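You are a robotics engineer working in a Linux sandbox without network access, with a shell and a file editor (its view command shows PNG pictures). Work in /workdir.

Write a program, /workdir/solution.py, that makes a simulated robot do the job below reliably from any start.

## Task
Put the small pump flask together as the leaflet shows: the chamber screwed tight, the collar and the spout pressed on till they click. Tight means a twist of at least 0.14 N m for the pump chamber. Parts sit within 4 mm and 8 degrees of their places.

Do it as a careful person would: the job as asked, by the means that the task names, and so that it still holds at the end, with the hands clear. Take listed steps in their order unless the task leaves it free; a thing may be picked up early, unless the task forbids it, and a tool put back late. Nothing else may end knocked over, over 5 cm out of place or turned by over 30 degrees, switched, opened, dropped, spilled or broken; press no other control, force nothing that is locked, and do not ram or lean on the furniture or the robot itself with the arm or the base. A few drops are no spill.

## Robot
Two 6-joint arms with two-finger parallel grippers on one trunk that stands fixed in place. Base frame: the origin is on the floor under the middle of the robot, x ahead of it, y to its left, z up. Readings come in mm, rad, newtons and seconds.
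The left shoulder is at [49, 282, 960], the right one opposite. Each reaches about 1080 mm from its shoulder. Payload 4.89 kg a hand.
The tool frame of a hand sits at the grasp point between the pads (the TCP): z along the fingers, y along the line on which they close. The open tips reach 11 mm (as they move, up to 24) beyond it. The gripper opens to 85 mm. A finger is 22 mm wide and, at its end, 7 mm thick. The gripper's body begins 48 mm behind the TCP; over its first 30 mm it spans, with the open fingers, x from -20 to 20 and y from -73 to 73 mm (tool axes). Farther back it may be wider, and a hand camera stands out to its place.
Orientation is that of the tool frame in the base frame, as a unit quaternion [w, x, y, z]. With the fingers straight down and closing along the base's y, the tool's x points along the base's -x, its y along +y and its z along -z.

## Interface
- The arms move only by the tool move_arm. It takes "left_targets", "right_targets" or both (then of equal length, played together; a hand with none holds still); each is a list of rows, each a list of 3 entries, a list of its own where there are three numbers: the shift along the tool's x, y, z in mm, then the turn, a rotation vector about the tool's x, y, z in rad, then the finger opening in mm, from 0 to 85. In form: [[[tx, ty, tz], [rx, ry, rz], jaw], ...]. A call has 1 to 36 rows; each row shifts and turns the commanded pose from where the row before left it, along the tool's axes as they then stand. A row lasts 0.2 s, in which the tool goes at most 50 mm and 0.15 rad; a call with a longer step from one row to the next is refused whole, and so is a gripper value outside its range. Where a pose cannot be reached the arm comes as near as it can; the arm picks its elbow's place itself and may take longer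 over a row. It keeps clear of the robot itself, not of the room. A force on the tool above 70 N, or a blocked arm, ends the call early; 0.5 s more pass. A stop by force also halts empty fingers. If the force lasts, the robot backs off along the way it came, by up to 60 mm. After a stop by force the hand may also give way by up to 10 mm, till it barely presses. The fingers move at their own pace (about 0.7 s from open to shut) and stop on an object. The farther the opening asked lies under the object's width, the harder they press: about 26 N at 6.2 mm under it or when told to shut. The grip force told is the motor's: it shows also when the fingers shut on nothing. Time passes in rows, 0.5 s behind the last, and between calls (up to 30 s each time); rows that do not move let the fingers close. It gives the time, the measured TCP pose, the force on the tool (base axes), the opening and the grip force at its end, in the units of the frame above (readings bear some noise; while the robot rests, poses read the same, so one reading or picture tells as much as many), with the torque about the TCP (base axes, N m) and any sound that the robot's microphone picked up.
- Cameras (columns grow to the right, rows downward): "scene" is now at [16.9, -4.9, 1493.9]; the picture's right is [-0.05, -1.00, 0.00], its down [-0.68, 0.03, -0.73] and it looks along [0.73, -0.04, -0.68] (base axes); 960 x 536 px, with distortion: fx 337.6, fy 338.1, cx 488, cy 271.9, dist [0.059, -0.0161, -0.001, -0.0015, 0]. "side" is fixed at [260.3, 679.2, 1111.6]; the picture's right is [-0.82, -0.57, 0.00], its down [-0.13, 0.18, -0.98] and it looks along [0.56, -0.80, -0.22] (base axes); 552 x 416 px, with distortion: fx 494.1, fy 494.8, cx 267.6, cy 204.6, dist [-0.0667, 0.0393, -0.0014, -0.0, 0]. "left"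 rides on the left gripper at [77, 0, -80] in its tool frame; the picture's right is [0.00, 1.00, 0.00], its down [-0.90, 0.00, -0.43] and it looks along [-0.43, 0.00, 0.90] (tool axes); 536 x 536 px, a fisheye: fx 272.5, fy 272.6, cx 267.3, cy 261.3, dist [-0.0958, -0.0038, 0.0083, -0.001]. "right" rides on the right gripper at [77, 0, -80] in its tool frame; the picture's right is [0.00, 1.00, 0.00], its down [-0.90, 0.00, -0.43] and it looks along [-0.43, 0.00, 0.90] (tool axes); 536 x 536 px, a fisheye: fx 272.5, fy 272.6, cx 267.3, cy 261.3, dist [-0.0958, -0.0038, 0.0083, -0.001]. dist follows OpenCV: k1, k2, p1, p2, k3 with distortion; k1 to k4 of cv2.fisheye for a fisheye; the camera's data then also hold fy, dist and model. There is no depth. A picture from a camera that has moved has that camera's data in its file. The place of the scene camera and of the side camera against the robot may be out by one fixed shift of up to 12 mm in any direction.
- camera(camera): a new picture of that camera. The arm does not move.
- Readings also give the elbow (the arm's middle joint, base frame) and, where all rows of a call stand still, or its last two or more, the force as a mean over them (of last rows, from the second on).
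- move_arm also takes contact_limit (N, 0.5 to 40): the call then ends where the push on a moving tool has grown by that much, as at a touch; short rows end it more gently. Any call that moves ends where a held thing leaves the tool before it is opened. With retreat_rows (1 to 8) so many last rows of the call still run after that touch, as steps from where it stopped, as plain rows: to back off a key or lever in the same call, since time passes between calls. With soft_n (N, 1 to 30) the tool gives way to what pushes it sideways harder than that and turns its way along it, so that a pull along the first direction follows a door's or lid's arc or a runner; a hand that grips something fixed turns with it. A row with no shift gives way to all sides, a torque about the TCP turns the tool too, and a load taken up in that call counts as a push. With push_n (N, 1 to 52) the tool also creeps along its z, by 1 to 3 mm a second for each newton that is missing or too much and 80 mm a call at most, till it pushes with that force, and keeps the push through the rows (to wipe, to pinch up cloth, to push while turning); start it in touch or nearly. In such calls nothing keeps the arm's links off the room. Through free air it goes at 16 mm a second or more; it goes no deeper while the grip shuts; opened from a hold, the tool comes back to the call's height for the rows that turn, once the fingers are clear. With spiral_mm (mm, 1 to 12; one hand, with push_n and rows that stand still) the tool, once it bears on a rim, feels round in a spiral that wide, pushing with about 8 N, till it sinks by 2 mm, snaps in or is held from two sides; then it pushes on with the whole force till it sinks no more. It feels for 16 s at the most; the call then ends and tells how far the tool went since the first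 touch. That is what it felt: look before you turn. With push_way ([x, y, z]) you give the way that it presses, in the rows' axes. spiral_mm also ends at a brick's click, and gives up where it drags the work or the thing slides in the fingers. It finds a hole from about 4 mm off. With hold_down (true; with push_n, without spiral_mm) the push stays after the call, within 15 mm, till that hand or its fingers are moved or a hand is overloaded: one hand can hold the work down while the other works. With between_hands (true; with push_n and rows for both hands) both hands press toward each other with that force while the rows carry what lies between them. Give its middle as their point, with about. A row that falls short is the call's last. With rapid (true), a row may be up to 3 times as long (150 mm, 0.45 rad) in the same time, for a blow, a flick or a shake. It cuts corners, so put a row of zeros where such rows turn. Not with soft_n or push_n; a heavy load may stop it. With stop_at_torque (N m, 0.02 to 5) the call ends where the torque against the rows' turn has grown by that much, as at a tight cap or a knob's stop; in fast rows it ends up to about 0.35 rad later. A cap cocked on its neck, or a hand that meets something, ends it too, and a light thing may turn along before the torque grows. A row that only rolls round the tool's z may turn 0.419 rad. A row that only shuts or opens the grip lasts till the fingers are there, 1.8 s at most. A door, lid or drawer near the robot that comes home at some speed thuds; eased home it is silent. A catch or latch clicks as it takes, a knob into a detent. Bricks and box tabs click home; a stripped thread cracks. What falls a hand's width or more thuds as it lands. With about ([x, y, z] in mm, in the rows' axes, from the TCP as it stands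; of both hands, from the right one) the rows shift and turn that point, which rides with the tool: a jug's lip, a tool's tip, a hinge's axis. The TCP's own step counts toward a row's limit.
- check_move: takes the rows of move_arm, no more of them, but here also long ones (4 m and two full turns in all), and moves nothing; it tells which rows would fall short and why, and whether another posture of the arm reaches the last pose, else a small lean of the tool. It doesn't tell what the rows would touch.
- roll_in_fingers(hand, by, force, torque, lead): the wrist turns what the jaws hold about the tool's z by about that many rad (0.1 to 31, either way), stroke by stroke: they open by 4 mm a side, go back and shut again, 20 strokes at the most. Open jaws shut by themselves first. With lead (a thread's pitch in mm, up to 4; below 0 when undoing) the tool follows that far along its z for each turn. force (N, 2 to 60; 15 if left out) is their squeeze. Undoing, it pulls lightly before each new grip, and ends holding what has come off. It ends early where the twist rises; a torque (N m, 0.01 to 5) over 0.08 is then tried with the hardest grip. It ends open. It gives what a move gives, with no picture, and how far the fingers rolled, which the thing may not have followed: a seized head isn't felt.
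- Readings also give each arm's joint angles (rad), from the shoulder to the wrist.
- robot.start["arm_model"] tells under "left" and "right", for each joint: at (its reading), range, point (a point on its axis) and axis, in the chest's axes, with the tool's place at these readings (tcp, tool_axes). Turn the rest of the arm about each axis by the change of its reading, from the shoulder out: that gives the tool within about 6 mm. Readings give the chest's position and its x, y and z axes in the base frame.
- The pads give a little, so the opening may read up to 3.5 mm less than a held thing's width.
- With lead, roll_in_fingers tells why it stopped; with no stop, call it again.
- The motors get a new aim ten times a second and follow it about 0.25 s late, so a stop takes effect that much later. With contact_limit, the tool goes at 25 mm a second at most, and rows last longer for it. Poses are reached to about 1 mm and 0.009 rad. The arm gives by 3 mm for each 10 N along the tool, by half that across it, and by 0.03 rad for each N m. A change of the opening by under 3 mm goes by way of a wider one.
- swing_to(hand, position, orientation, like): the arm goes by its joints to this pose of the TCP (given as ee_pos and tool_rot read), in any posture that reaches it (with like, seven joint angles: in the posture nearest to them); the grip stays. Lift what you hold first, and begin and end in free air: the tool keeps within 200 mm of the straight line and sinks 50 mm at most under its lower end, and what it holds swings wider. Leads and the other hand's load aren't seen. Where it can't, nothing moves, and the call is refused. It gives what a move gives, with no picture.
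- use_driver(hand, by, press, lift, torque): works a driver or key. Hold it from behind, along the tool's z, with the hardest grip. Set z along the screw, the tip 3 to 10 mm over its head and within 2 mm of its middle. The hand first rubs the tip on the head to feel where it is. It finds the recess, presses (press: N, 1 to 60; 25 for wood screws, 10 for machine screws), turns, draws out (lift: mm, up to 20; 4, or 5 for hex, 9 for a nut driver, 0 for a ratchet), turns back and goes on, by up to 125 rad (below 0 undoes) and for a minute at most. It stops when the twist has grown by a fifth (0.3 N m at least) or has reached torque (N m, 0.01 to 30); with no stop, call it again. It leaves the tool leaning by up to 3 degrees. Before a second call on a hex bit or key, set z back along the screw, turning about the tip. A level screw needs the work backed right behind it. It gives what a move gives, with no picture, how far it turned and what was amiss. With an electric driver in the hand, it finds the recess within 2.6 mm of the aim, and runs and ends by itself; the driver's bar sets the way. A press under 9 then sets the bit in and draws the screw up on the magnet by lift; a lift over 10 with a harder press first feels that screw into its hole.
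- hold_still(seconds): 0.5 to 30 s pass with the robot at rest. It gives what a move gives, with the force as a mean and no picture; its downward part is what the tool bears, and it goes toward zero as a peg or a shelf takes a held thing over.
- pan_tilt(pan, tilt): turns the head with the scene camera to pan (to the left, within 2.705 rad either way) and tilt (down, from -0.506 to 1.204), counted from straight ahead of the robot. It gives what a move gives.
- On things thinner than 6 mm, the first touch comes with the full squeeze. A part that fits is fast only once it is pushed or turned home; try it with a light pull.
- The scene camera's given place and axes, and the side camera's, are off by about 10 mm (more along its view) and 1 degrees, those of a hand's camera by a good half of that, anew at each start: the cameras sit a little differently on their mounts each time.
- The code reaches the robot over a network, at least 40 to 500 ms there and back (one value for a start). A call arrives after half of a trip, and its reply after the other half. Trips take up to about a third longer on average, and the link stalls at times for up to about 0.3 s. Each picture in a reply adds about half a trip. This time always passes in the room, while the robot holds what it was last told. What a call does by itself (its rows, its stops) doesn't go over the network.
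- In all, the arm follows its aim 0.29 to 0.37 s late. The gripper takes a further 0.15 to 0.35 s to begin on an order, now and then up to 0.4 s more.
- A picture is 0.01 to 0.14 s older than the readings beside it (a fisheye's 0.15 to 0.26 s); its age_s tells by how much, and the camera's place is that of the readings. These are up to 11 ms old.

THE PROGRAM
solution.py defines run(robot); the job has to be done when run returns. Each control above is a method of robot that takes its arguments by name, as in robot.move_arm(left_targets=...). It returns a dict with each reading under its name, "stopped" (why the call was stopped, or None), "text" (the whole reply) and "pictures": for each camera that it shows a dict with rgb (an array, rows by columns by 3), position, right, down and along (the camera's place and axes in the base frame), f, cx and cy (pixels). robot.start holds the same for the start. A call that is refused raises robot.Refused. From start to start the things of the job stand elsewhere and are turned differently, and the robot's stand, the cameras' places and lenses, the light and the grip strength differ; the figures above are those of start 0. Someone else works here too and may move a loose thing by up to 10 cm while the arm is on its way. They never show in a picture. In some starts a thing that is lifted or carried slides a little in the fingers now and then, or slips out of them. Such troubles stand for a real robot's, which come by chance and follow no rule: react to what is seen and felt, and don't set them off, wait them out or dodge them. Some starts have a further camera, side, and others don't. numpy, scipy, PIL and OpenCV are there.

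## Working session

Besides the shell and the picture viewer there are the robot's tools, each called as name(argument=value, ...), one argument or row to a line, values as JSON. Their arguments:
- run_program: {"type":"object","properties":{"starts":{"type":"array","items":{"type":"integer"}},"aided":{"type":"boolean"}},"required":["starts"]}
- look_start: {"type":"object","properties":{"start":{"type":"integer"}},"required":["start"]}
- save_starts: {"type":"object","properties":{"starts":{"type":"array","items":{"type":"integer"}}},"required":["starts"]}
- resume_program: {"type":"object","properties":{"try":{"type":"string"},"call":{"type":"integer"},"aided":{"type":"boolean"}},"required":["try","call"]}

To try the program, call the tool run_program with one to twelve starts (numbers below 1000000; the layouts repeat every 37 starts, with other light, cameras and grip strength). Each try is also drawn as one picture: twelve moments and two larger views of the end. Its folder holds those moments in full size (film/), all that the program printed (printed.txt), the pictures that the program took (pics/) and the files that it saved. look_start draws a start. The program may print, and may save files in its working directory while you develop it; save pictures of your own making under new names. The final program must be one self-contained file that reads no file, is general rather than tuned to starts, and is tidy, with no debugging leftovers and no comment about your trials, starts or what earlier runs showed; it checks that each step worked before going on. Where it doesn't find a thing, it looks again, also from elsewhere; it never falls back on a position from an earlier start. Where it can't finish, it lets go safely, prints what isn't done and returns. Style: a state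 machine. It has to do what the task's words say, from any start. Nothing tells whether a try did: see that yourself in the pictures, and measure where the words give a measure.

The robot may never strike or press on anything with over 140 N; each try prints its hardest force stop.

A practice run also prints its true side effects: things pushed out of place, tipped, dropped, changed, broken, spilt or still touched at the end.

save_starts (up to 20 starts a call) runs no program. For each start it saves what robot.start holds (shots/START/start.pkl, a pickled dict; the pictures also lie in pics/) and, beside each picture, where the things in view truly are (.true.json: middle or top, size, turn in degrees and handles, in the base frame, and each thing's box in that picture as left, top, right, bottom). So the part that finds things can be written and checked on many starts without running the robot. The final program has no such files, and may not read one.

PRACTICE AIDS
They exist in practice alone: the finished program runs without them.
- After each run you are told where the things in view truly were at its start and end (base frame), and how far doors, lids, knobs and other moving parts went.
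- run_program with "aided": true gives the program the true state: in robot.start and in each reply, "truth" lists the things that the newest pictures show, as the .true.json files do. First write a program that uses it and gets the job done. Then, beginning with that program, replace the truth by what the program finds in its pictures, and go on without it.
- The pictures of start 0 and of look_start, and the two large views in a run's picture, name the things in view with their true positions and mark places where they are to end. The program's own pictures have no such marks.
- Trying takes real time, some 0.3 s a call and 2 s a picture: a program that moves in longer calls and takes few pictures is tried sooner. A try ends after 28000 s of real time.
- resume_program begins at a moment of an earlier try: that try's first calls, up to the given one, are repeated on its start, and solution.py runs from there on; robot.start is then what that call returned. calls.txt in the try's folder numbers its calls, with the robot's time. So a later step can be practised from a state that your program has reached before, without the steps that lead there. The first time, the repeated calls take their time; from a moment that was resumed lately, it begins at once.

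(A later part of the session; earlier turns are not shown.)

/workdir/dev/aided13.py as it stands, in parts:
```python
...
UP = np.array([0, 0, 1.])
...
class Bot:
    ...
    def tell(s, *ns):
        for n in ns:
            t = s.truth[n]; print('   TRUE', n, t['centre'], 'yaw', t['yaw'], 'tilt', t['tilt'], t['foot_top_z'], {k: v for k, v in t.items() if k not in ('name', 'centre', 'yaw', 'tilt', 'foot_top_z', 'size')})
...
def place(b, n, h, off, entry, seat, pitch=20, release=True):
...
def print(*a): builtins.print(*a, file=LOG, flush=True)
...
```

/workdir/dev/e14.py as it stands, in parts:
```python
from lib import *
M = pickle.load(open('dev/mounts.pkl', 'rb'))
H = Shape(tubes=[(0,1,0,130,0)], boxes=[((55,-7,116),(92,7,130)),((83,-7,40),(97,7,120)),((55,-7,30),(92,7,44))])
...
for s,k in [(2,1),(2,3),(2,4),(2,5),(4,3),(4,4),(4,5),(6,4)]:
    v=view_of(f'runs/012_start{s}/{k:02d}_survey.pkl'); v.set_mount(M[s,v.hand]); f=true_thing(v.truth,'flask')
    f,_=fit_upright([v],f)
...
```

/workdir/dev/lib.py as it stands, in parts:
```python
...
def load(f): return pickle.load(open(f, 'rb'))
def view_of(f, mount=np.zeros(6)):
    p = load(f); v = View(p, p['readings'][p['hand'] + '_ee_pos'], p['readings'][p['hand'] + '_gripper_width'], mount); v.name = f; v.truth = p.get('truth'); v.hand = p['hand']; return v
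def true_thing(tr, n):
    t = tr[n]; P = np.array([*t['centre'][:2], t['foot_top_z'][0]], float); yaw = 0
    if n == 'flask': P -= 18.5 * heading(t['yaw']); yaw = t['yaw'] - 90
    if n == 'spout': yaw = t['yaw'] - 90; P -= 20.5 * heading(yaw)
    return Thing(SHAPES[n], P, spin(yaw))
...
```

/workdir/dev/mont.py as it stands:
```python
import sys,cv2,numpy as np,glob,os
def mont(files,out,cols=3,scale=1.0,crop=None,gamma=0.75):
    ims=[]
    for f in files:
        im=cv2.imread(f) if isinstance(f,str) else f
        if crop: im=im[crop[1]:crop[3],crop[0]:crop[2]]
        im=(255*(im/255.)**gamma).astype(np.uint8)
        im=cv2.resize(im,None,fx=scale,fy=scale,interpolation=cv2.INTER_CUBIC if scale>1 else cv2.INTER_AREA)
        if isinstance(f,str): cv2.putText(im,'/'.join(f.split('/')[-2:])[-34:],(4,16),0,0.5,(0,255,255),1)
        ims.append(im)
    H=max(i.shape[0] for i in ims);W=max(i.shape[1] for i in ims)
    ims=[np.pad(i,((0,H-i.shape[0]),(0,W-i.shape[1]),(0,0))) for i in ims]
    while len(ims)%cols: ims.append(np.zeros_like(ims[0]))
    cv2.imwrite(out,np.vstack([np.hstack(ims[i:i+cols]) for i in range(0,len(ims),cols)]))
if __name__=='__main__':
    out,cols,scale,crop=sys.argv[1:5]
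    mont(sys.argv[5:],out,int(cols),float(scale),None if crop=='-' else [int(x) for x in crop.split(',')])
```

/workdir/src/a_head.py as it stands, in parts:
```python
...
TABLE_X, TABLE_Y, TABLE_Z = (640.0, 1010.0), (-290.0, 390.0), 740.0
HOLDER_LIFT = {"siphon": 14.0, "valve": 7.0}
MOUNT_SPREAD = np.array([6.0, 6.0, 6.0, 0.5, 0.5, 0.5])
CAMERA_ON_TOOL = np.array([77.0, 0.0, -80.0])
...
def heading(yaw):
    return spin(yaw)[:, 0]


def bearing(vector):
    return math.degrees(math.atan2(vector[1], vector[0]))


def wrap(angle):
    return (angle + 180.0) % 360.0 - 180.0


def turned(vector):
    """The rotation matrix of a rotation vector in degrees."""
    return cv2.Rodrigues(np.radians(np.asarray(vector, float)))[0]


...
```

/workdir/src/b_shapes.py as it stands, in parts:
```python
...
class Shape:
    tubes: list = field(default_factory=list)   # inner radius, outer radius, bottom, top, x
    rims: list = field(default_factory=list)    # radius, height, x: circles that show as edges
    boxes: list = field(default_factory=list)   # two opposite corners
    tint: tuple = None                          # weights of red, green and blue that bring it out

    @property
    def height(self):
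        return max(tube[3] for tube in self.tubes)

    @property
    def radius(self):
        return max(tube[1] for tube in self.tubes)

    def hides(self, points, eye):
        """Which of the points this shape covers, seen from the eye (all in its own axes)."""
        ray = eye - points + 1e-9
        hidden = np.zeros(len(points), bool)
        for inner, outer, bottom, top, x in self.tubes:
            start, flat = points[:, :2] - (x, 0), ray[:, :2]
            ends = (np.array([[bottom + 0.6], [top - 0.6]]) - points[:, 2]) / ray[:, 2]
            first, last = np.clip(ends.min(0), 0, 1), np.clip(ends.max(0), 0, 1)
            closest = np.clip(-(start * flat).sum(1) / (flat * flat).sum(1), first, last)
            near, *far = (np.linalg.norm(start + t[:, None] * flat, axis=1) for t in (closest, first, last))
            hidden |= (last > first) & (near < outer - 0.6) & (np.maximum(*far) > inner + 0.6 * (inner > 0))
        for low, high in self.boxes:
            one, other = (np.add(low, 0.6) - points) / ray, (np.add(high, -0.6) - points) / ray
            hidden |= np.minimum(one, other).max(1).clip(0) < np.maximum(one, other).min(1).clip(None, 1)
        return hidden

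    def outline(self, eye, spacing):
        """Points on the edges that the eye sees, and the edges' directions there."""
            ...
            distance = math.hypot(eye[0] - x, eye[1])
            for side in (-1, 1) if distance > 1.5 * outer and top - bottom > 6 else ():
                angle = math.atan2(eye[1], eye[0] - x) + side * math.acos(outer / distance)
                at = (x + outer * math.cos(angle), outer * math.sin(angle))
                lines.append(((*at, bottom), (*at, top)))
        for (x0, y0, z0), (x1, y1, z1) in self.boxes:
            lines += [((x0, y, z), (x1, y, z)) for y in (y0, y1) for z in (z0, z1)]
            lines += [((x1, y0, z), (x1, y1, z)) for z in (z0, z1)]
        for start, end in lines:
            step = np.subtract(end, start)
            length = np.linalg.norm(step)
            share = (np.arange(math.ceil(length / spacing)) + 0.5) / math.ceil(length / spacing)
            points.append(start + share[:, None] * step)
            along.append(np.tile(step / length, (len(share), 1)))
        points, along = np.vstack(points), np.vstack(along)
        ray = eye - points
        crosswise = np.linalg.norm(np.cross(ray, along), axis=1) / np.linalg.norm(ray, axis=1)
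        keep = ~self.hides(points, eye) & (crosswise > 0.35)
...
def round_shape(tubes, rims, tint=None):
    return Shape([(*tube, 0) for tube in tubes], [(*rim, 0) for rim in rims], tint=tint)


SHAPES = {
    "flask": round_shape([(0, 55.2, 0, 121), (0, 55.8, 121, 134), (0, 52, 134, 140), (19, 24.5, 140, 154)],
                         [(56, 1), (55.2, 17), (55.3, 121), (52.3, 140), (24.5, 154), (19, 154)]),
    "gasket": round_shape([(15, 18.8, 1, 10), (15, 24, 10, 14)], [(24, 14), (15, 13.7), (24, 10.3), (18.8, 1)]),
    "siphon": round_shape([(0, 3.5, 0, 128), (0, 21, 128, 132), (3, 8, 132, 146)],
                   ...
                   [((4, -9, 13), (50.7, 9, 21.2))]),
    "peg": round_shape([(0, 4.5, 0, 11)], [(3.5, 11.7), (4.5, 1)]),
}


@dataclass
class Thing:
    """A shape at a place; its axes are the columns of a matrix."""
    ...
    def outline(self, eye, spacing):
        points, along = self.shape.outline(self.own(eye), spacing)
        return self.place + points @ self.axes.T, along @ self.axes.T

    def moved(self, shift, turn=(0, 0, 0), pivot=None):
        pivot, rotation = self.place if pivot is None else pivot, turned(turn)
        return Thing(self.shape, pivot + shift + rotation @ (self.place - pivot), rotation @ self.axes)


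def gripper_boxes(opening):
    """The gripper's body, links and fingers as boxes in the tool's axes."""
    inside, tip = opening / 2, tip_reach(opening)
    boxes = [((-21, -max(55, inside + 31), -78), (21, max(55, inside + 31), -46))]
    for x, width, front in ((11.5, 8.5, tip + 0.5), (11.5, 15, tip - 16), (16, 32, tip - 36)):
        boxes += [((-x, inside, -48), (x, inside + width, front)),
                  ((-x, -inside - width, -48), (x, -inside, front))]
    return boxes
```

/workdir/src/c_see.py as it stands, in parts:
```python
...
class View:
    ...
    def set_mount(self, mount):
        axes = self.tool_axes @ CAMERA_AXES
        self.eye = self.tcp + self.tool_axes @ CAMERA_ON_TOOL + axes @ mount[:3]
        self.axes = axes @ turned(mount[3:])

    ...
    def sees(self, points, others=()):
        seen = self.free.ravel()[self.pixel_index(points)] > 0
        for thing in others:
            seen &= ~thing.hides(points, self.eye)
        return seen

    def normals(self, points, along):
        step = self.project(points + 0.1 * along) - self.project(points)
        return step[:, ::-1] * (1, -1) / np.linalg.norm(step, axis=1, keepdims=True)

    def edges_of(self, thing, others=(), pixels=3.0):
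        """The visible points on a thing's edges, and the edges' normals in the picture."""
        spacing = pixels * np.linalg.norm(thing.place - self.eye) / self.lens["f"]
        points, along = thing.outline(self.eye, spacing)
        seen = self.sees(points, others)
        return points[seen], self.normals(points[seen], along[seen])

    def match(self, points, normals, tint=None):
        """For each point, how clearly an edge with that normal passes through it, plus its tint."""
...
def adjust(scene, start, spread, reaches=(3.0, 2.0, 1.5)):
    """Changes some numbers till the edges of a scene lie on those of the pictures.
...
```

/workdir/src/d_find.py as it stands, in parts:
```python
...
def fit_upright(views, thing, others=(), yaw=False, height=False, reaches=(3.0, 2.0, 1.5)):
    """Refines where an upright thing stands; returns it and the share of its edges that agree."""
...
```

View /workdir/v/a.png

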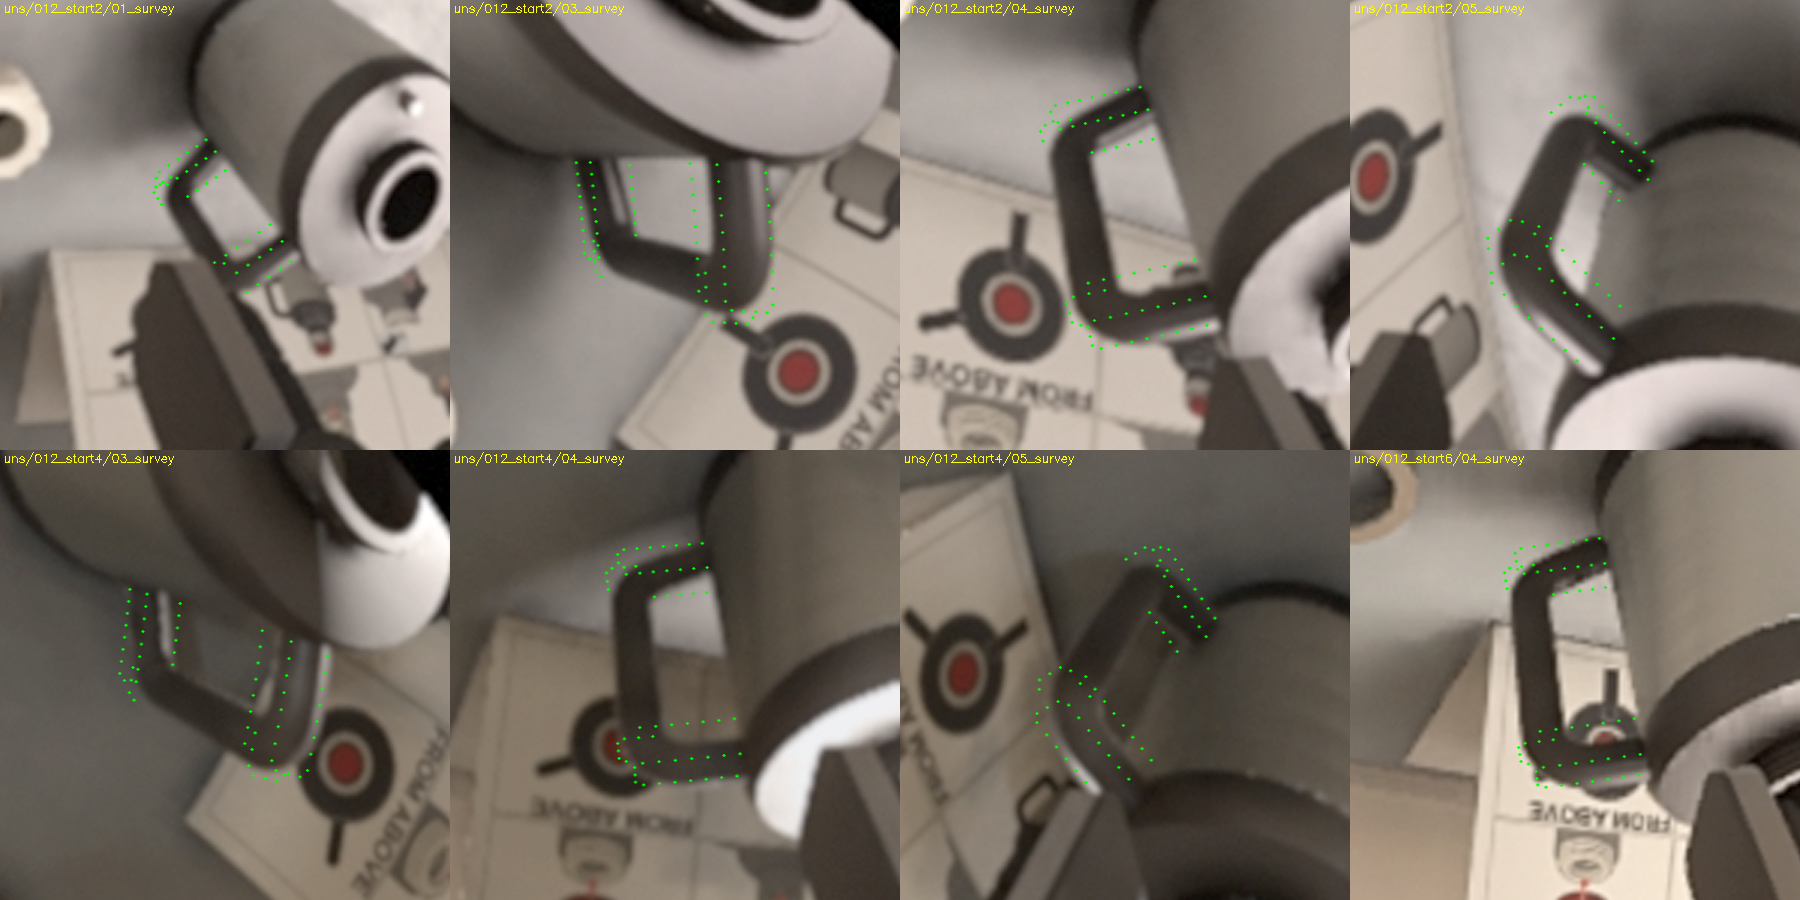

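```bash
cd /workdir; grep -A26 "plan collar" runs/013_start7/log.txt | cut -c1-210 | sed -n 14,27p;  echo; tail -22 runs/013_start7/log.txt | cut -c1-260; echo; grep -h -E "spiral|foot at" runs/013_start{2,4,5,8}/log.txt | cut -c1-40,100-330 | grep -v seat | head -50
```

```text
   TRUE collar [911.0, 19.0, 1023.0] yaw -72.0 tilt 0 [1012.0, 1034.0] {}
   TRUE flask [894.0, 7.0, 817.0] yaw -142.0 tilt 0 [740.0, 894.0] {}
[540.4] right go [ 904.28   16.69 1004.99] -> [905.1, 16.6, 1006.0] F [0.0, -0.6, 0.4] T [0.01, -0.01, 0.0] w 57.1 g 26.6  
[542.5] right go [904.28  16.69 997.99] -> [905.2, 15.7, 999.1] F [-0.01, 0.21, -0.2] T [0.02, 0.05, 0.0] w 57.1 g 26.5  
   TRUE collar [910.0, 18.0, 983.0] yaw -72.0 tilt 0 [972.0, 994.0] {}
   TRUE flask [894.0, 7.0, 817.0] yaw -142.0 tilt 0 [740.0, 894.0] {}
[545.5] right go [904.28  16.69 988.99] -> [904.5, 16.5, 989.8] F [0.2, -0.7, -0.2] T [-0.03, 0.02, -0.02] w 57.1 g 26.8  
[546.8] right go [904.28  16.69 980.99] -> [904.5, 17.1, 981.5] F [-0.2, -0.3, 0.5] T [0.02, 0.02, 0.03] w 57.1 g 27.1  
[551.5] right go [904.28  16.69 950.99] -> [904.0, 15.9, 958.8] F [1.9, 1.7, -1.2] T [0.05, -0.08, 0.01] w 57.1 g 26.3 stopped in row 19 (right hand): the force on the tool changed by as much as {'heard': 'snap
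   foot at 931.8151422165191 seat 932
   TRUE collar [908.0, 18.0, 943.0] yaw -72.0 tilt 0 [932.0, 954.0] {}
   TRUE flask [894.0, 7.0, 817.0] yaw -142.0 tilt 0 [740.0, 894.0] {}
[553.5] right go [904.   15.9 955.8] -> [904.2, 16.1, 958.7] F [1.75, 0.38, 3.06] T [0.08, 0.01, 0.02] w 57.1 g 26.4  
[555.2] right go [904.   15.9 952.8] -> [904.2, 16.2, 958.7] F [-0.25, -2.05, 7.87] T [0.02, 0.06, 0.06] w 57.1 g 26.8  

[600.8] left go [874.67  61.56 925.36] -> [873.5, 60.8, 926.4] F [-0.17, -0.05, 0.1] T [-0.01, 0.0, -0.01] w 20.8 g 26.9  
   TRUE spout [868.0, 70.0, 904.0] yaw -146.0 tilt 2 [892.0, 916.0] {}
   TRUE flask [894.0, 7.0, 817.0] yaw -142.0 tilt 0 [740.0, 894.0] {}
NOTE [601] SLID spout [ 0.83  0.14 34.14] -> [ 2.44 -0.14 35.69] tilt 2
[602.5] left go [875.49  60.96 927.37] -> [874.3, 60.8, 928.3] F [0.2, 0.3, -0.3] T [-0.01, 0.0, -0.03] w 20.8 g 26.2  
[605.2] left go [875.49  60.96 918.37] -> [874.7, 60.8, 920.8] F [0.0, 0.0, 1.6] T [0.0, -0.05, 0.02] w 20.8 g 27.0  
[607.5] left go [875.49  60.96 906.37] -> [875.6, 60.4, 912.4] F [1.6, 1.3, -0.8] T [0.09, -0.05, -0.03] w 20.8 g 27.1 stopped in row 8 (left hand): the force on the tool changed by as much as w {'heard': 'snap'}
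   foot at 877.9914193080688 seat 880
   TRUE spout [870.0, 70.0, 891.0] yaw -146.0 tilt 1 [879.0, 902.0] {}
   TRUE flask [894.0, 7.0, 817.0] yaw -142.0 tilt 0 [740.0, 894.0] {}
[609.6] left go [875.6  60.4 909.4] -> [875.6, 60.4, 912.4] F [-0.5, 1.28, 5.03] T [0.05, 0.06, 0.03] w 20.8 g 26.5  
[611.3] left go [875.6  60.4 906.4] -> [875.5, 60.4, 912.3] F [1.78, 0.99, 10.01] T [-0.04, 0.02, 0.03] w 20.8 g 27.4  
[613.1] left go [875.6  60.4 903.4] -> [875.5, 60.5, 912.3] F [-1.66, 1.94, 13.38] T [-0.1, 0.02, 0.01] w 20.8 g 26.9  
[614.8] left go [875.6  60.4 900.4] -> [875.3, 60.5, 912.2] F [0.55, 0.63, 17.42] T [-0.14, -0.03, -0.04] w 20.8 g 26.8  
[616.0] left go [875.3  60.5 912.4] -> [875.4, 60.6, 912.2] F [-2.3, 0.2, 18.0] T [-0.12, -0.06, 0.0] w 20.8 g 26.8  
[618.7] left grip 29 -> [875.4, 60.5, 912.2] F [0.19, 0.05, 0.13] T [-0.01, -0.02, -0.04] w 29.1 g 0.0  
[621.0] left go [875.3  60.5 957.4] -> [874.1, 60.2, 945.8] F [0.2, 0.0, 0.1] T [-0.01, -0.02, -0.01] w 29.1 g 0.1  
   TRUE spout [870.0, 69.0, 891.0] yaw -146.0 tilt 0 [880.0, 902.0] {}
   TRUE flask [894.0, 7.0, 817.0] yaw -142.0 tilt 0 [740.0, 894.0] {}
[622.9] left go [ 875.3   60.5 1040. ] -> [877.3, 60.0, 1028.3] F [0.1, 0.4, -1.2] T [0.02, 0.01, -0.01] w 29.1 g 0.1  
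[625.8] left go [ 600.  330. 1060.] -> [599.8, 329.9, 1051.5] F [0.1, 0.3, 0.0] T [-0.01, -0.01, -0.01] w 29.1 g 0.0  
NOTE end 625.8

[84.7] left spiral -> [810.8, 12.0, 928. stopped in row 3 (left hand): it sank and bears again, or is held from two  {'the left tool went since the first touch': [0.4, -0.5, -7.5]}
   foot at 770.0351889399353 clock: 84.7
[44.5] left spiral -> [862.7, 18.9, 915.7 stopped in row 3 (left hand): it sank and bears again, or is held from two  {'the left tool went since the first touch': [-0.2, -0.5, -5.8]}
   foot at 885.969558299944 clock: 44.5
[120.4] left spiral -> [863.2, 19.6, 937stopped in row 3 (left hand): it sank and bears again, or is held from two  {'the left tool went since the first touch': [0.6, -0.1, -5.1]}
   foot at 890.3690309961665 clock: 120.
[502.9] left spiral -> [816.3, 20.9, 912.7 stopped in row 3 (left hand): it sank and bears again, or is held from two  {'the left tool went since the first touch': [1.4, -0.4, -8.7], 'heard': 'snap'}
   foot at 879.9433987666977 clock: 502.
[66.6] left spiral -> [809.5, 7.7, 915.59  {'the left tool went since the first touch': [1.7, -0.1, 0.2]}
   foot at 887.6983334130534 clock: 66.6
[114.9] left spiral -> [812.4, 6.7, 928..7 stopped in row 3 (left hand): it sank and bears again, or is held from two  {'the left tool went since the first touch': [0.3, -0.4, -7.8]}
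   foot at 769.9224404579297 clock: 114.
[495.2] right spiral -> [810.7, 1.3, 9607.5 stopped in row 3 (right hand): it sank and bears again, or is held from two {'the right tool went since the first touch': [-1.4, -0.2, -0.8], 'heard': 'snap'}
   foot at 931.8108379390086 clock: 495.
[58.6] left spiral -> [849.0, -46.4, 914.0  {'the left tool went since the first touch': [-1.9, -0.1, 0.0]}
   foot at 886.2293921934921 clock: 58.6
[152.6] left spiral -> [850.9, -47.7, 93 23.6  {'the left tool went since the first touch': [0.4, -0.2, 0.2]}
   foot at 890.7451725491056 clock: 152.
```

```bash
cd /workdir; export OMP_NUM_THREADS=1; python - <<'E'
import re
s=open('src/b_shapes.py').read()
s=s.replace('''    boxes: list = field(default_factory=list)   # two opposite corners
''','''    boxes: list = field(default_factory=list)   # two opposite corners
    rods: list = field(default_factory=list)    # two ends and a radius
''')
s=s.replace('''    def hides(self, points, eye):
        """Which of the points this shape''','''    @property
    def core(self):
        """The part of the shape that looks the same however it is turned."""
        return Shape(*([ring for ring in rings if ring[-1] == 0] for rings in (self.tubes, self.rims)), tint=self.tint)

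    @property
    def is_round(self):
        return self == self.core

    def hides(self, points, eye):
        """Which of the points this shape''',1)
s=s.replace('''        for start, end in lines:
''','''        for start, end, radius in self.rods:
            across = np.cross(end - start, eye - start)
            lines += [(start + side * across, end + side * across) for side in
                      np.array([-radius, radius]) / np.linalg.norm(across)]
        for start, end in lines:
''',1)
old=s[s.index('SHAPES = {'):s.index('    "gasket"')]
s=s.replace(old,'''def flask_shape():
    """The flask with its peg toward x and its handle 115 degrees further round."""
    shape = round_shape([(0, 55.2, 0, 121), (0, 55.8, 121, 134), (0, 52, 134, 140), (19, 24.5, 140, 154)],
                        [(56, 1), (55.2, 17), (55.3, 121), (52.3, 140), (24.5, 154), (19, 154)])
    bends = [radius * heading(115) + height * UP for radius, height in ((56, 123), (90, 121), (88, 38), (56, 35))]
    shape.rods = [(start, end, 6.5) for start, end in zip(bends, bends[1:])]
    return shape


SHAPES = {
    "flask": flask_shape(),
''')
open('src/b_shapes.py','w').write(s)
E
cat > dev/e15.py <<'E'
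from lib import *
M = pickle.load(open('dev/mounts.pkl', 'rb'))
S=[]
for s in range(1,9):
    V=[view_of(f'runs/012_start{s}/{k:02d}_survey.pkl') for k in (1,3,4,5,6,8,9,10)]
    for v in V: v.set_mount(M[s,v.hand])
    f=true_thing(V[-1].truth,'flask'); 
    if np.linalg.norm(true_thing(V[0].truth,'flask').place-f.place)>2: continue
    f,_=fit_upright(V,Thing(f.shape.core,f.place,f.axes))
    S.append((V,f))
def shape(p):
    bends=[p[2*i]*heading(p[9])+p[2*i+1]*UP for i in range(4)]
    return Shape(tubes=[(0,.1,0,1,0)],rods=[(a+(b-a)*.05,b-(b-a)*.15,p[8]) if i==0 else (a+(b-a)*.1,b-(b-a)*.1,p[8]) for i,(a,b) in enumerate(zip(bends,bends[1:]))])
def score(p):
    sh=shape(p); t=[]
    for V,f in S:
        for v in V[:4]:
            P,N=v.edges_of(Thing(sh,f.place,f.axes),[f],2)
            if len(P): t.append(v.match(P,N))
    return np.concatenate(t).mean()
p=np.array([56,123,90,121,88,38,56,35,6.5,115.]); best=score(p); print(best)
for st in (2,1,1,.5):
    for i in (9,8,1,2,3,4,5,7):
        for d in (st,-st):
            while True:
                q=p.copy(); q[i]+=d*(.5 if i>=8 else 1); c=score(q)
                if c>best: p,best=q,c
                else: break
    print(p,best)
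E
python dev/e15.py
```

```text
0.50550306
[ 56.  127.   88.  125.   88.   42.   56.   29.    6.5 116. ] 0.6297968
[ 56.  125.   88.  124.   88.   43.   56.   29.    6.5 116. ] 0.63426316
[ 56.  126.   88.  123.   88.   43.   56.   29.    6.5 116. ] 0.63717777
[ 56.  126.   88.  123.   88.   43.5  56.   29.5   6.5 116. ] 0.6379004
```

```bash
cd /workdir; export OMP_NUM_THREADS=1; python - <<'E'
s=open('src/b_shapes.py').read()
s=s.replace("((56, 123), (90, 121), (88, 38), (56, 35))","((56, 126), (88, 123), (88, 43), (56, 30))").replace("heading(115)","heading(115.5)")
s=s.replace('''    @property
    def is_round(self):
        return self == self.core
''','''    @property
    def is_round(self):
        return not (self.boxes or self.rods)
''')
s=s.replace('''    "peg": round_shape([(0, 4.5, 0, 11)], [(3.5, 11.7), (4.5, 1)]),
''','''    "peg": round_shape([(0, 4.5, 0, 11)], [(3.5, 11.7), (4.5, 1)]),
    "siphon holder": round_shape([(0, 48, 0, 14), (0, 11, 14, 60)], []),
    "valve holder": round_shape([(0, 27, 0, 16)], []),
''')
s=s.replace('''        return Thing(self.shape, pivot + shift + rotation @ (self.place - pivot), rotation @ self.axes)
''','''        return Thing(self.shape, pivot + shift + rotation @ (self.place - pivot), rotation @ self.axes)

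    @property
    def yaw(self):
        return bearing(self.axes[:, 0])

    def footprint(self):
        """Upright cylinders that hold the thing, as rows of x, y, radius and top."""
        lean = math.sqrt(max(0.0, 1 - self.axes[2, 2] ** 2))
        strands = [((x, 0, bottom), (x, 0, top), radius, lean * radius)
                   for _, radius, bottom, top, x in self.shape.tubes]
        strands += [((x0 + y, 0, z), (x1 - y, 0, z), y, lean * y) for (x0, _, _), (x1, y, z) in self.shape.boxes]
        strands += [(start, end, radius, radius) for start, end, radius in self.shape.rods]
        return np.array([(x, y, radius, z + rise) for start, end, radius, rise in strands
                         for x, y, z in self.place + np.linspace(start, end, 5) @ self.axes.T])
''')
open('src/b_shapes.py','w').write(s)
E
cat > src/d_find.py <<'E'
def sweep(view, thing, shifts, others=(), tile=80.0):
    """How well the picture shows the thing after each of many shifts; nan where it can't tell."""
    shape = thing.shape
    tops = thing.place + shape.height * thing.axes[:, 2] + shifts
    seen = view.sees(tops, others) & (np.linalg.norm(tops - view.eye, axis=1) < 450)
    tiles = np.floor((shifts - shifts.min(0)) / tile) @ (1e4, 1e2, 1)
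    scores = np.full(len(shifts), np.nan)
    for number in np.unique(tiles[seen]):
        chosen = seen & (tiles == number)
        middle = shifts[chosen].mean(0)
        points, along = thing.moved(middle).outline(view.eye, max(2.5, shape.radius / 4))
        free = view.sees(points, others)
        if free.mean() > 0.4:
            points, along = points[free], along[free]
            placed = np.float32(points - middle) + np.float32(shifts[chosen, None])
            scores[chosen] = view.match(placed, view.normals(points, along), shape.tint).mean(1)
    return scores


def consensus(scores):
    """The mean over the views that can tell, lowered where those are few."""
    scores = np.array(scores)
    return np.nansum(scores, 0) / (np.isfinite(scores).sum(0) + 0.3)


def grid(x_range, y_range, step):
    x, y = np.meshgrid(np.arange(*x_range, step), np.arange(*y_range, step), indexing="ij")
    return np.stack([x, y, np.zeros_like(x)], -1)


def around(place, reach, step):
    return grid((place[0] - reach, place[0] + reach), (place[1] - reach, place[1] + reach), step)


def standing(name):
    """A thing as it stands on the table or in its holder, at the origin's x and y."""
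    return Thing(SHAPES[name], UP * (TABLE_Z + HOLDER_LIFT.get(name, 0)))


def fit_upright(views, thing, others=(), height=False, reaches=(3.0, 2.0, 1.5)):
    """Refines where a thing stands; returns it and the share of its edges that agree."""
    def placed(numbers):
        return thing.moved(numbers[:3], (0, 0, numbers[3]))

    spread = (5, 5, 5 if height else 1e-3, 1e-3 if thing.shape.is_round else 10)
    numbers, agreement = adjust(lambda numbers: [(view, placed(numbers), others) for view in views],
                                np.zeros(4), spread, reaches)
    return placed(numbers), agreement


def search(views, thing, places, others=()):
    """Which of the places suits a thing best, clear of the others; returns it there and its score."""
    shifts = places.reshape(-1, 3) - thing.place * (1, 1, 0)
    for other in others:
        for x, y, radius, _ in other.footprint()[4::5] if other.place[2] < thing.place[2] + 20 else ():
            shifts = shifts[np.linalg.norm((thing.place + shifts)[:, :2] - (x, y), axis=1) >
                            radius + min(thing.shape.radius, 20) - 6]
    if not len(shifts):
        return thing, 0.0
    tall = [other for other in others if other.footprint()[:, 3].max() > thing.place[2] + 35]
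    turns = [thing]
    if not thing.shape.is_round:
        core = Thing(thing.shape.core, thing.place)
        rank = np.argsort(-consensus([sweep(view, core, shifts, tall) for view in views]))
        shifts = shifts[rank[:len(rank) // 100 + 40]]
        turns = [thing.moved(0, (0, 0, yaw)) for yaw in range(0, 360, 6)]
    scores = np.array([consensus([sweep(view, turn, shifts, tall) for view in views]) for turn in turns])
    turn, shift = np.unravel_index(scores.argmax(), scores.shape)
    return fit_upright(views, turns[turn].moved(shifts[shift]), tall)[0], scores.max()


def track_plain_parts(views):
    """Finds the plainest parts in views whose mounts are not known yet.

    Returns, for each part, where each view on its own puts it.
    """
    places = grid(TABLE_X, TABLE_Y, 3.0)
    shifts, size = places.reshape(-1, 3), places.shape[:2]
    disc = cv2.getStructuringElement(cv2.MORPH_ELLIPSE, (11, 11))
    maps = {name: [sweep(view, standing(name), shifts).reshape(size) for view in views] for name in PLAIN_PARTS}
    totals = {name: consensus([scores * 0 + cv2.dilate(np.nan_to_num(scores), disc) for scores in maps[name]])
              for name in PLAIN_PARTS}
    tracks = {}
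    while totals:
        name = max(totals, key=lambda name: totals[name].max())
        away = np.linalg.norm(places - shifts[totals.pop(name).argmax()], axis=2)
        totals = {other: total * (away > 40) for other, total in totals.items()}
        near = [np.nan_to_num(scores) * (away < 30) for scores in maps[name]]
        tracks[name] = {view: fit_upright([view], standing(name).moved(shifts[scores.argmax()]))[0]
                        for view, scores in zip(views, near) if scores.max() > 0.3}
    return tracks


def rough_mount(views, tracks):
    """The mount with which one camera's views come nearest to agreeing on the tracked parts."""
    bundles = []
    for track in tracks.values():
        tops = {view: track[view].place + UP * track[view].shape.height for view in views if view in track}
        bundles.append([(view, view.axes.T @ (top - view.eye), top[2]) for view, top in tops.items()])

    def scatter(mount):
        misses = [mount / MOUNT_SPREAD]
        for view in views:
            view.set_mount(mount)
        for bundle in bundles:
            rays = [(view.eye, view.axes @ ray, height) for view, ray, height in bundle]
            spots = [(eye + ray * (height - eye[2]) / ray[2])[:2] for eye, ray, height in rays]
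            misses += [one - other for i, one in enumerate(spots) for other in spots[:i]]
        return np.concatenate(misses)

    mount = least_squares(scatter, np.zeros(6), loss="soft_l1").x
    mount = least_squares(scatter, mount, loss="cauchy").x
    scatter(mount)
    return mount


def fine_mount(views, things, mount):
    """The mount with which one camera's views agree on the things' edges, and how well they do."""
    flask = [things["flask"]] if "flask" in things else []
    sightings = [(view, name) for view in views for name, thing in things.items()
                 if np.linalg.norm(thing.place - view.eye) < 400]
    names = sorted({name for _, name in sightings})

    def scene(numbers):
        for view in views:
            view.set_mount(numbers[:6])
        shifts = dict(zip(names, numbers[6:].reshape(-1, 2)))
        now = {name: things[name].moved((*shift, 0)) for name, shift in shifts.items()}
        return [(view, now[name], [] if name == "flask" else flask) for view, name in sightings]

    numbers, agreement = adjust(scene, [*mount, *[0, 0] * len(names)], [*MOUNT_SPREAD, *[5, 5] * len(names)],
                                (4.0, 3.0, 2.0, 1.5, 1.5))
    return numbers[:6], agreement
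E
sed -i 's/^MOUNT_SPREAD/PLAIN_PARTS = ("plunger", "valve", "gasket", "bellows", "chamber", "collar")\nMOUNT_SPREAD/' src/a_head.py
cat > dev/e12.py <<'E'
from lib import *
M = pickle.load(open('dev/mounts.pkl', 'rb'))
for s in map(int, sys.argv[1:]):
    V = [view_of(f) for f in sorted(glob.glob(f'runs/012_start{s}/*_survey.pkl')) if not f.endswith(('02_survey.pkl', '07_survey.pkl'))]
    t0 = time.time(); m = {}; H = {h: [v for v in V if v.hand == h] for h in ('left', 'right')}
    tracks = track_plain_parts(V)
    for h in H: m[h] = rough_mount(H[h], tracks)
    t1 = time.time(); known = {}; out = []; tr = V[-1].truth; m0 = dict(m); A = {}
    def find(n, places):
        known[n], sc = search(V, standing(n), places, list(known.values())); T = true_thing(tr, n); e = known[n].place - T.place
        out.append('%s %.2f %.1f' % (n[:4], sc, np.linalg.norm(e)) + ('' if T.shape.is_round else ' y%.0f' % wrap(known[n].yaw - T.yaw)) + (' AT %s' % known[n].place[:2] if np.linalg.norm(e) > 6 else ''))
        if n in HOLDER_LIFT: known[n + ' holder'] = standing(n + ' holder').moved(known[n].place * (1, 1, 0))
    find('flask', grid(TABLE_X, TABLE_Y, 4))
    for n, t in tracks.items(): find(n, around(np.median([x.place for x in t.values()], 0), 30, 2.5))
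    for h in H: m[h], A[h] = fine_mount(H[h], {n: known[n] for n in ('flask', *PLAIN_PARTS)}, m[h])
    t2 = time.time()
    for n in ('siphon', 'spout', 'spring'): find(n, grid(TABLE_X, TABLE_Y, 2.5))
    print(s, ' | '.join(out), '%.0fs %.0fs %.0fs' % (t1 - t0, t2 - t1, time.time() - t2))
    print('    ', *['%s r-f %s f-ref %s %.2f' % (h, np.round(m0[h] - m[h], 1), np.round(m[h] - M.get((s, h), m[h]), 1)[:3], A[h]) for h in H], flush=True)
E
(python dev/e12.py 0 1 2 3 4 5 > /tmp/o1 2>&1 & python dev/e12.py 6 7 8 9 10 12 > /tmp/o2 2>&1; wait); cat /tmp/o1 /tmp/o2
```

```text
0 flas 0.44 1.0 y-1 | plun 0.81 1.9 | valv 0.69 0.4 | gask 0.63 0.9 | bell 0.58 1.3 | cham 0.50 1.2 | coll 0.43 2.0 | siph 0.42 2.3 | spou 0.48 0.9 y0 | spri 0.34 0.1 12s 22s 56s
     left r-f [-1.7  1.2  2.8  0.4  0.3  0.2] f-ref [0. 0. 0.] 0.54 right r-f [ 0.6 -2.6  4.8 -0.2  0.  -0.3] f-ref [0. 0. 0.] 0.57
1 flas 0.43 1.1 y51 | plun 0.82 1.5 | valv 0.60 1.3 | gask 0.67 0.4 | bell 0.55 1.3 | cham 0.50 1.5 | coll 0.53 0.7 | siph 0.36 1.0 | spou 0.49 0.7 y-0 | spri 0.30 0.3 12s 13s 49s
     left r-f [ 0.1 -2.1  6.3  0.1 -0.1  0.1] f-ref [-0.1 -0.3 -0.4] 0.56 right r-f [ 0.3 -0.9  2.7 -0.  -0.   0.1] f-ref [-0.4  0.   0.3] 0.57
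2 flas 0.43 1.3 y-1 | plun 0.80 0.9 | valv 0.67 1.8 | gask 0.56 1.2 | bell 0.54 1.6 | coll 0.45 1.5 | cham 0.53 0.6 | siph 0.40 1.5 | spou 0.43 0.5 y-1 | spri 0.32 0.5 13s 15s 47s
     left r-f [ 0.9 -0.4  5.5  0.3 -0.2 -0.3] f-ref [-0.5  0.2 -0.2] 0.66 right r-f [ 2.6 -1.8  2.8 -0.1 -0.2 -0.6] f-ref [-0.8  0.3  0.7] 0.52
3 flas 0.49 0.6 y-1 | valv 0.77 1.0 | plun 0.79 0.7 | gask 0.67 0.4 | cham 0.53 0.6 | coll 0.56 2.0 | bell 0.60 0.9 | siph 0.43 3.0 | spou 0.40 0.5 y-1 | spri 0.27 1.0 10s 16s 48s
     left r-f [-0.2  1.2  0.5  0.2  0.1 -0.1] f-ref [-0.1  0.1 -0.4] 0.65 right r-f [-1.8 -2.8  3.1 -0.3  0.3  0.1] f-ref [-0.   0.   0.2] 0.62
4 flas 0.45 1.0 y19 | valv 0.72 0.7 | plun 0.74 1.3 | gask 0.68 0.2 | coll 0.59 1.0 | bell 0.51 0.5 | cham 0.39 0.8 | siph 0.40 1.5 | spou 0.34 0.7 y-0 | spri 0.30 0.9 11s 16s 41s
     left r-f [-0.7  0.8 -0.5  0.1  0.1  0.1] f-ref [0.5 0.7 0. ] 0.62 right r-f [ 0.1 -0.8  0.5 -0.1  0.  -0. ] f-ref [-0.7  0.1  0.2] 0.51
5 flas 0.46 0.6 y-0 | plun 0.79 1.7 | gask 0.67 1.1 | valv 0.60 1.6 | bell 0.52 1.7 | coll 0.45 1.2 | cham 0.54 0.8 | siph 0.40 0.7 | spou 0.49 0.6 y0 | spri 0.32 1.2 10s 17s 45s
     left r-f [ 0.2 -2.6  3.9 -0.2 -0.  -0.1] f-ref [-0.  -0.1  0.1] 0.60 right r-f [ 0.1 -2.3  3.  -0.3  0.1  0.3] f-ref [-0. -0. -0.] 0.58
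6 flas 0.45 1.7 y32 | plun 0.81 0.5 | gask 0.57 0.7 | valv 0.54 0.5 | bell 0.52 0.9 | cham 0.53 0.6 | coll 0.50 1.0 | siph 0.33 1.9 | spou 0.46 0.9 y-0 | spri 0.38 1.1 13s 22s 51s
     left r-f [ 0.3  0.   4.3  0.3  0.  -0.3] f-ref [ 0.3 -0.2 -0.3] 0.61 right r-f [ 0.5  2.  -1.6  0.2 -0.1  0. ] f-ref [ 0.2  0.  -0.4] 0.59
7 flas 0.48 0.1 y111 | plun 0.79 0.4 | valv 0.69 0.6 | gask 0.70 0.6 | coll 0.56 0.7 | bell 0.57 0.6 | cham 0.53 0.2 | siph 0.39 1.0 | spou 0.39 0.3 y-0 | spri 0.27 373.7 AT [999.12 149.18] 11s 15s 42s
     left r-f [-0.4 -0.7  1.5 -0.   0.1 -0.1] f-ref [0.1 0.2 0.1] 0.62 right r-f [ 0.3 -1.5  1.5 -0.1 -0.1  0.1] f-ref [-0.  -0.2 -0.6] 0.66
8 flas 0.46 0.2 y0 | plun 0.87 0.8 | valv 0.67 0.7 | gask 0.66 0.2 | bell 0.57 1.2 | cham 0.53 0.3 | coll 0.44 0.4 | siph 0.31 1.1 | spou 0.47 0.3 y0 | spri 0.36 188.0 AT [924.95   4.47] 12s 18s 51s
     left r-f [-0.8 -0.3 -0.3 -0.1  0.2 -0.2] f-ref [0.8 0.5 0.3] 0.60 right r-f [ 0.8 -1.5  1.  -0.2 -0.1 -0.1] f-ref [0.  0.1 0.7] 0.62
9 flas 0.49 0.5 y52 | plun 0.81 1.1 | valv 0.66 0.8 | gask 0.68 0.3 | bell 0.55 0.8 | cham 0.53 1.0 | coll 0.53 1.5 | siph 0.46 1.2 | spou 0.45 0.9 y-0 | spri 0.31 244.5 AT [958.89 -22.78] 11s 14s 39s
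     left r-f [ 0.1 -1.   1.5 -0.1  0.1 -0.2] f-ref [0. 0. 0.] 0.61 right r-f [ 0.1 -1.1  2.  -0.  -0.   0.1] f-ref [0. 0. 0.] 0.58
10 flas 0.46 0.5 y0 | plun 0.81 0.5 | gask 0.66 0.8 | valv 0.68 0.2 | bell 0.60 0.7 | coll 0.50 0.2 | cham 0.53 0.1 | siph 0.47 0.9 | spou 0.42 0.7 y0 | spri 0.33 1.0 11s 17s 42s
     left r-f [-0.4  0.9  1.6  0.3  0.1 -0.2] f-ref [0. 0. 0.] 0.65 right r-f [ 1.  -0.5  1.5  0.  -0.1 -0.2] f-ref [0. 0. 0.] 0.61
12 flas 0.44 0.6 y-6 | plun 0.84 0.4 | gask 0.71 0.5 | valv 0.76 0.9 | bell 0.57 1.3 | coll 0.47 1.8 | cham 0.50 1.0 | siph 0.38 0.8 | spou 0.46 0.7 y1 | spri 0.27 1.4 11s 13s 41s
     left r-f [-1.2 -0.6  2.5  0.   0.1  0.3] f-ref [0. 0. 0.] 0.65 right r-f [-1.  -0.5  1.7 -0.   0.2  0.1] f-ref [0. 0. 0.] 0.52
```

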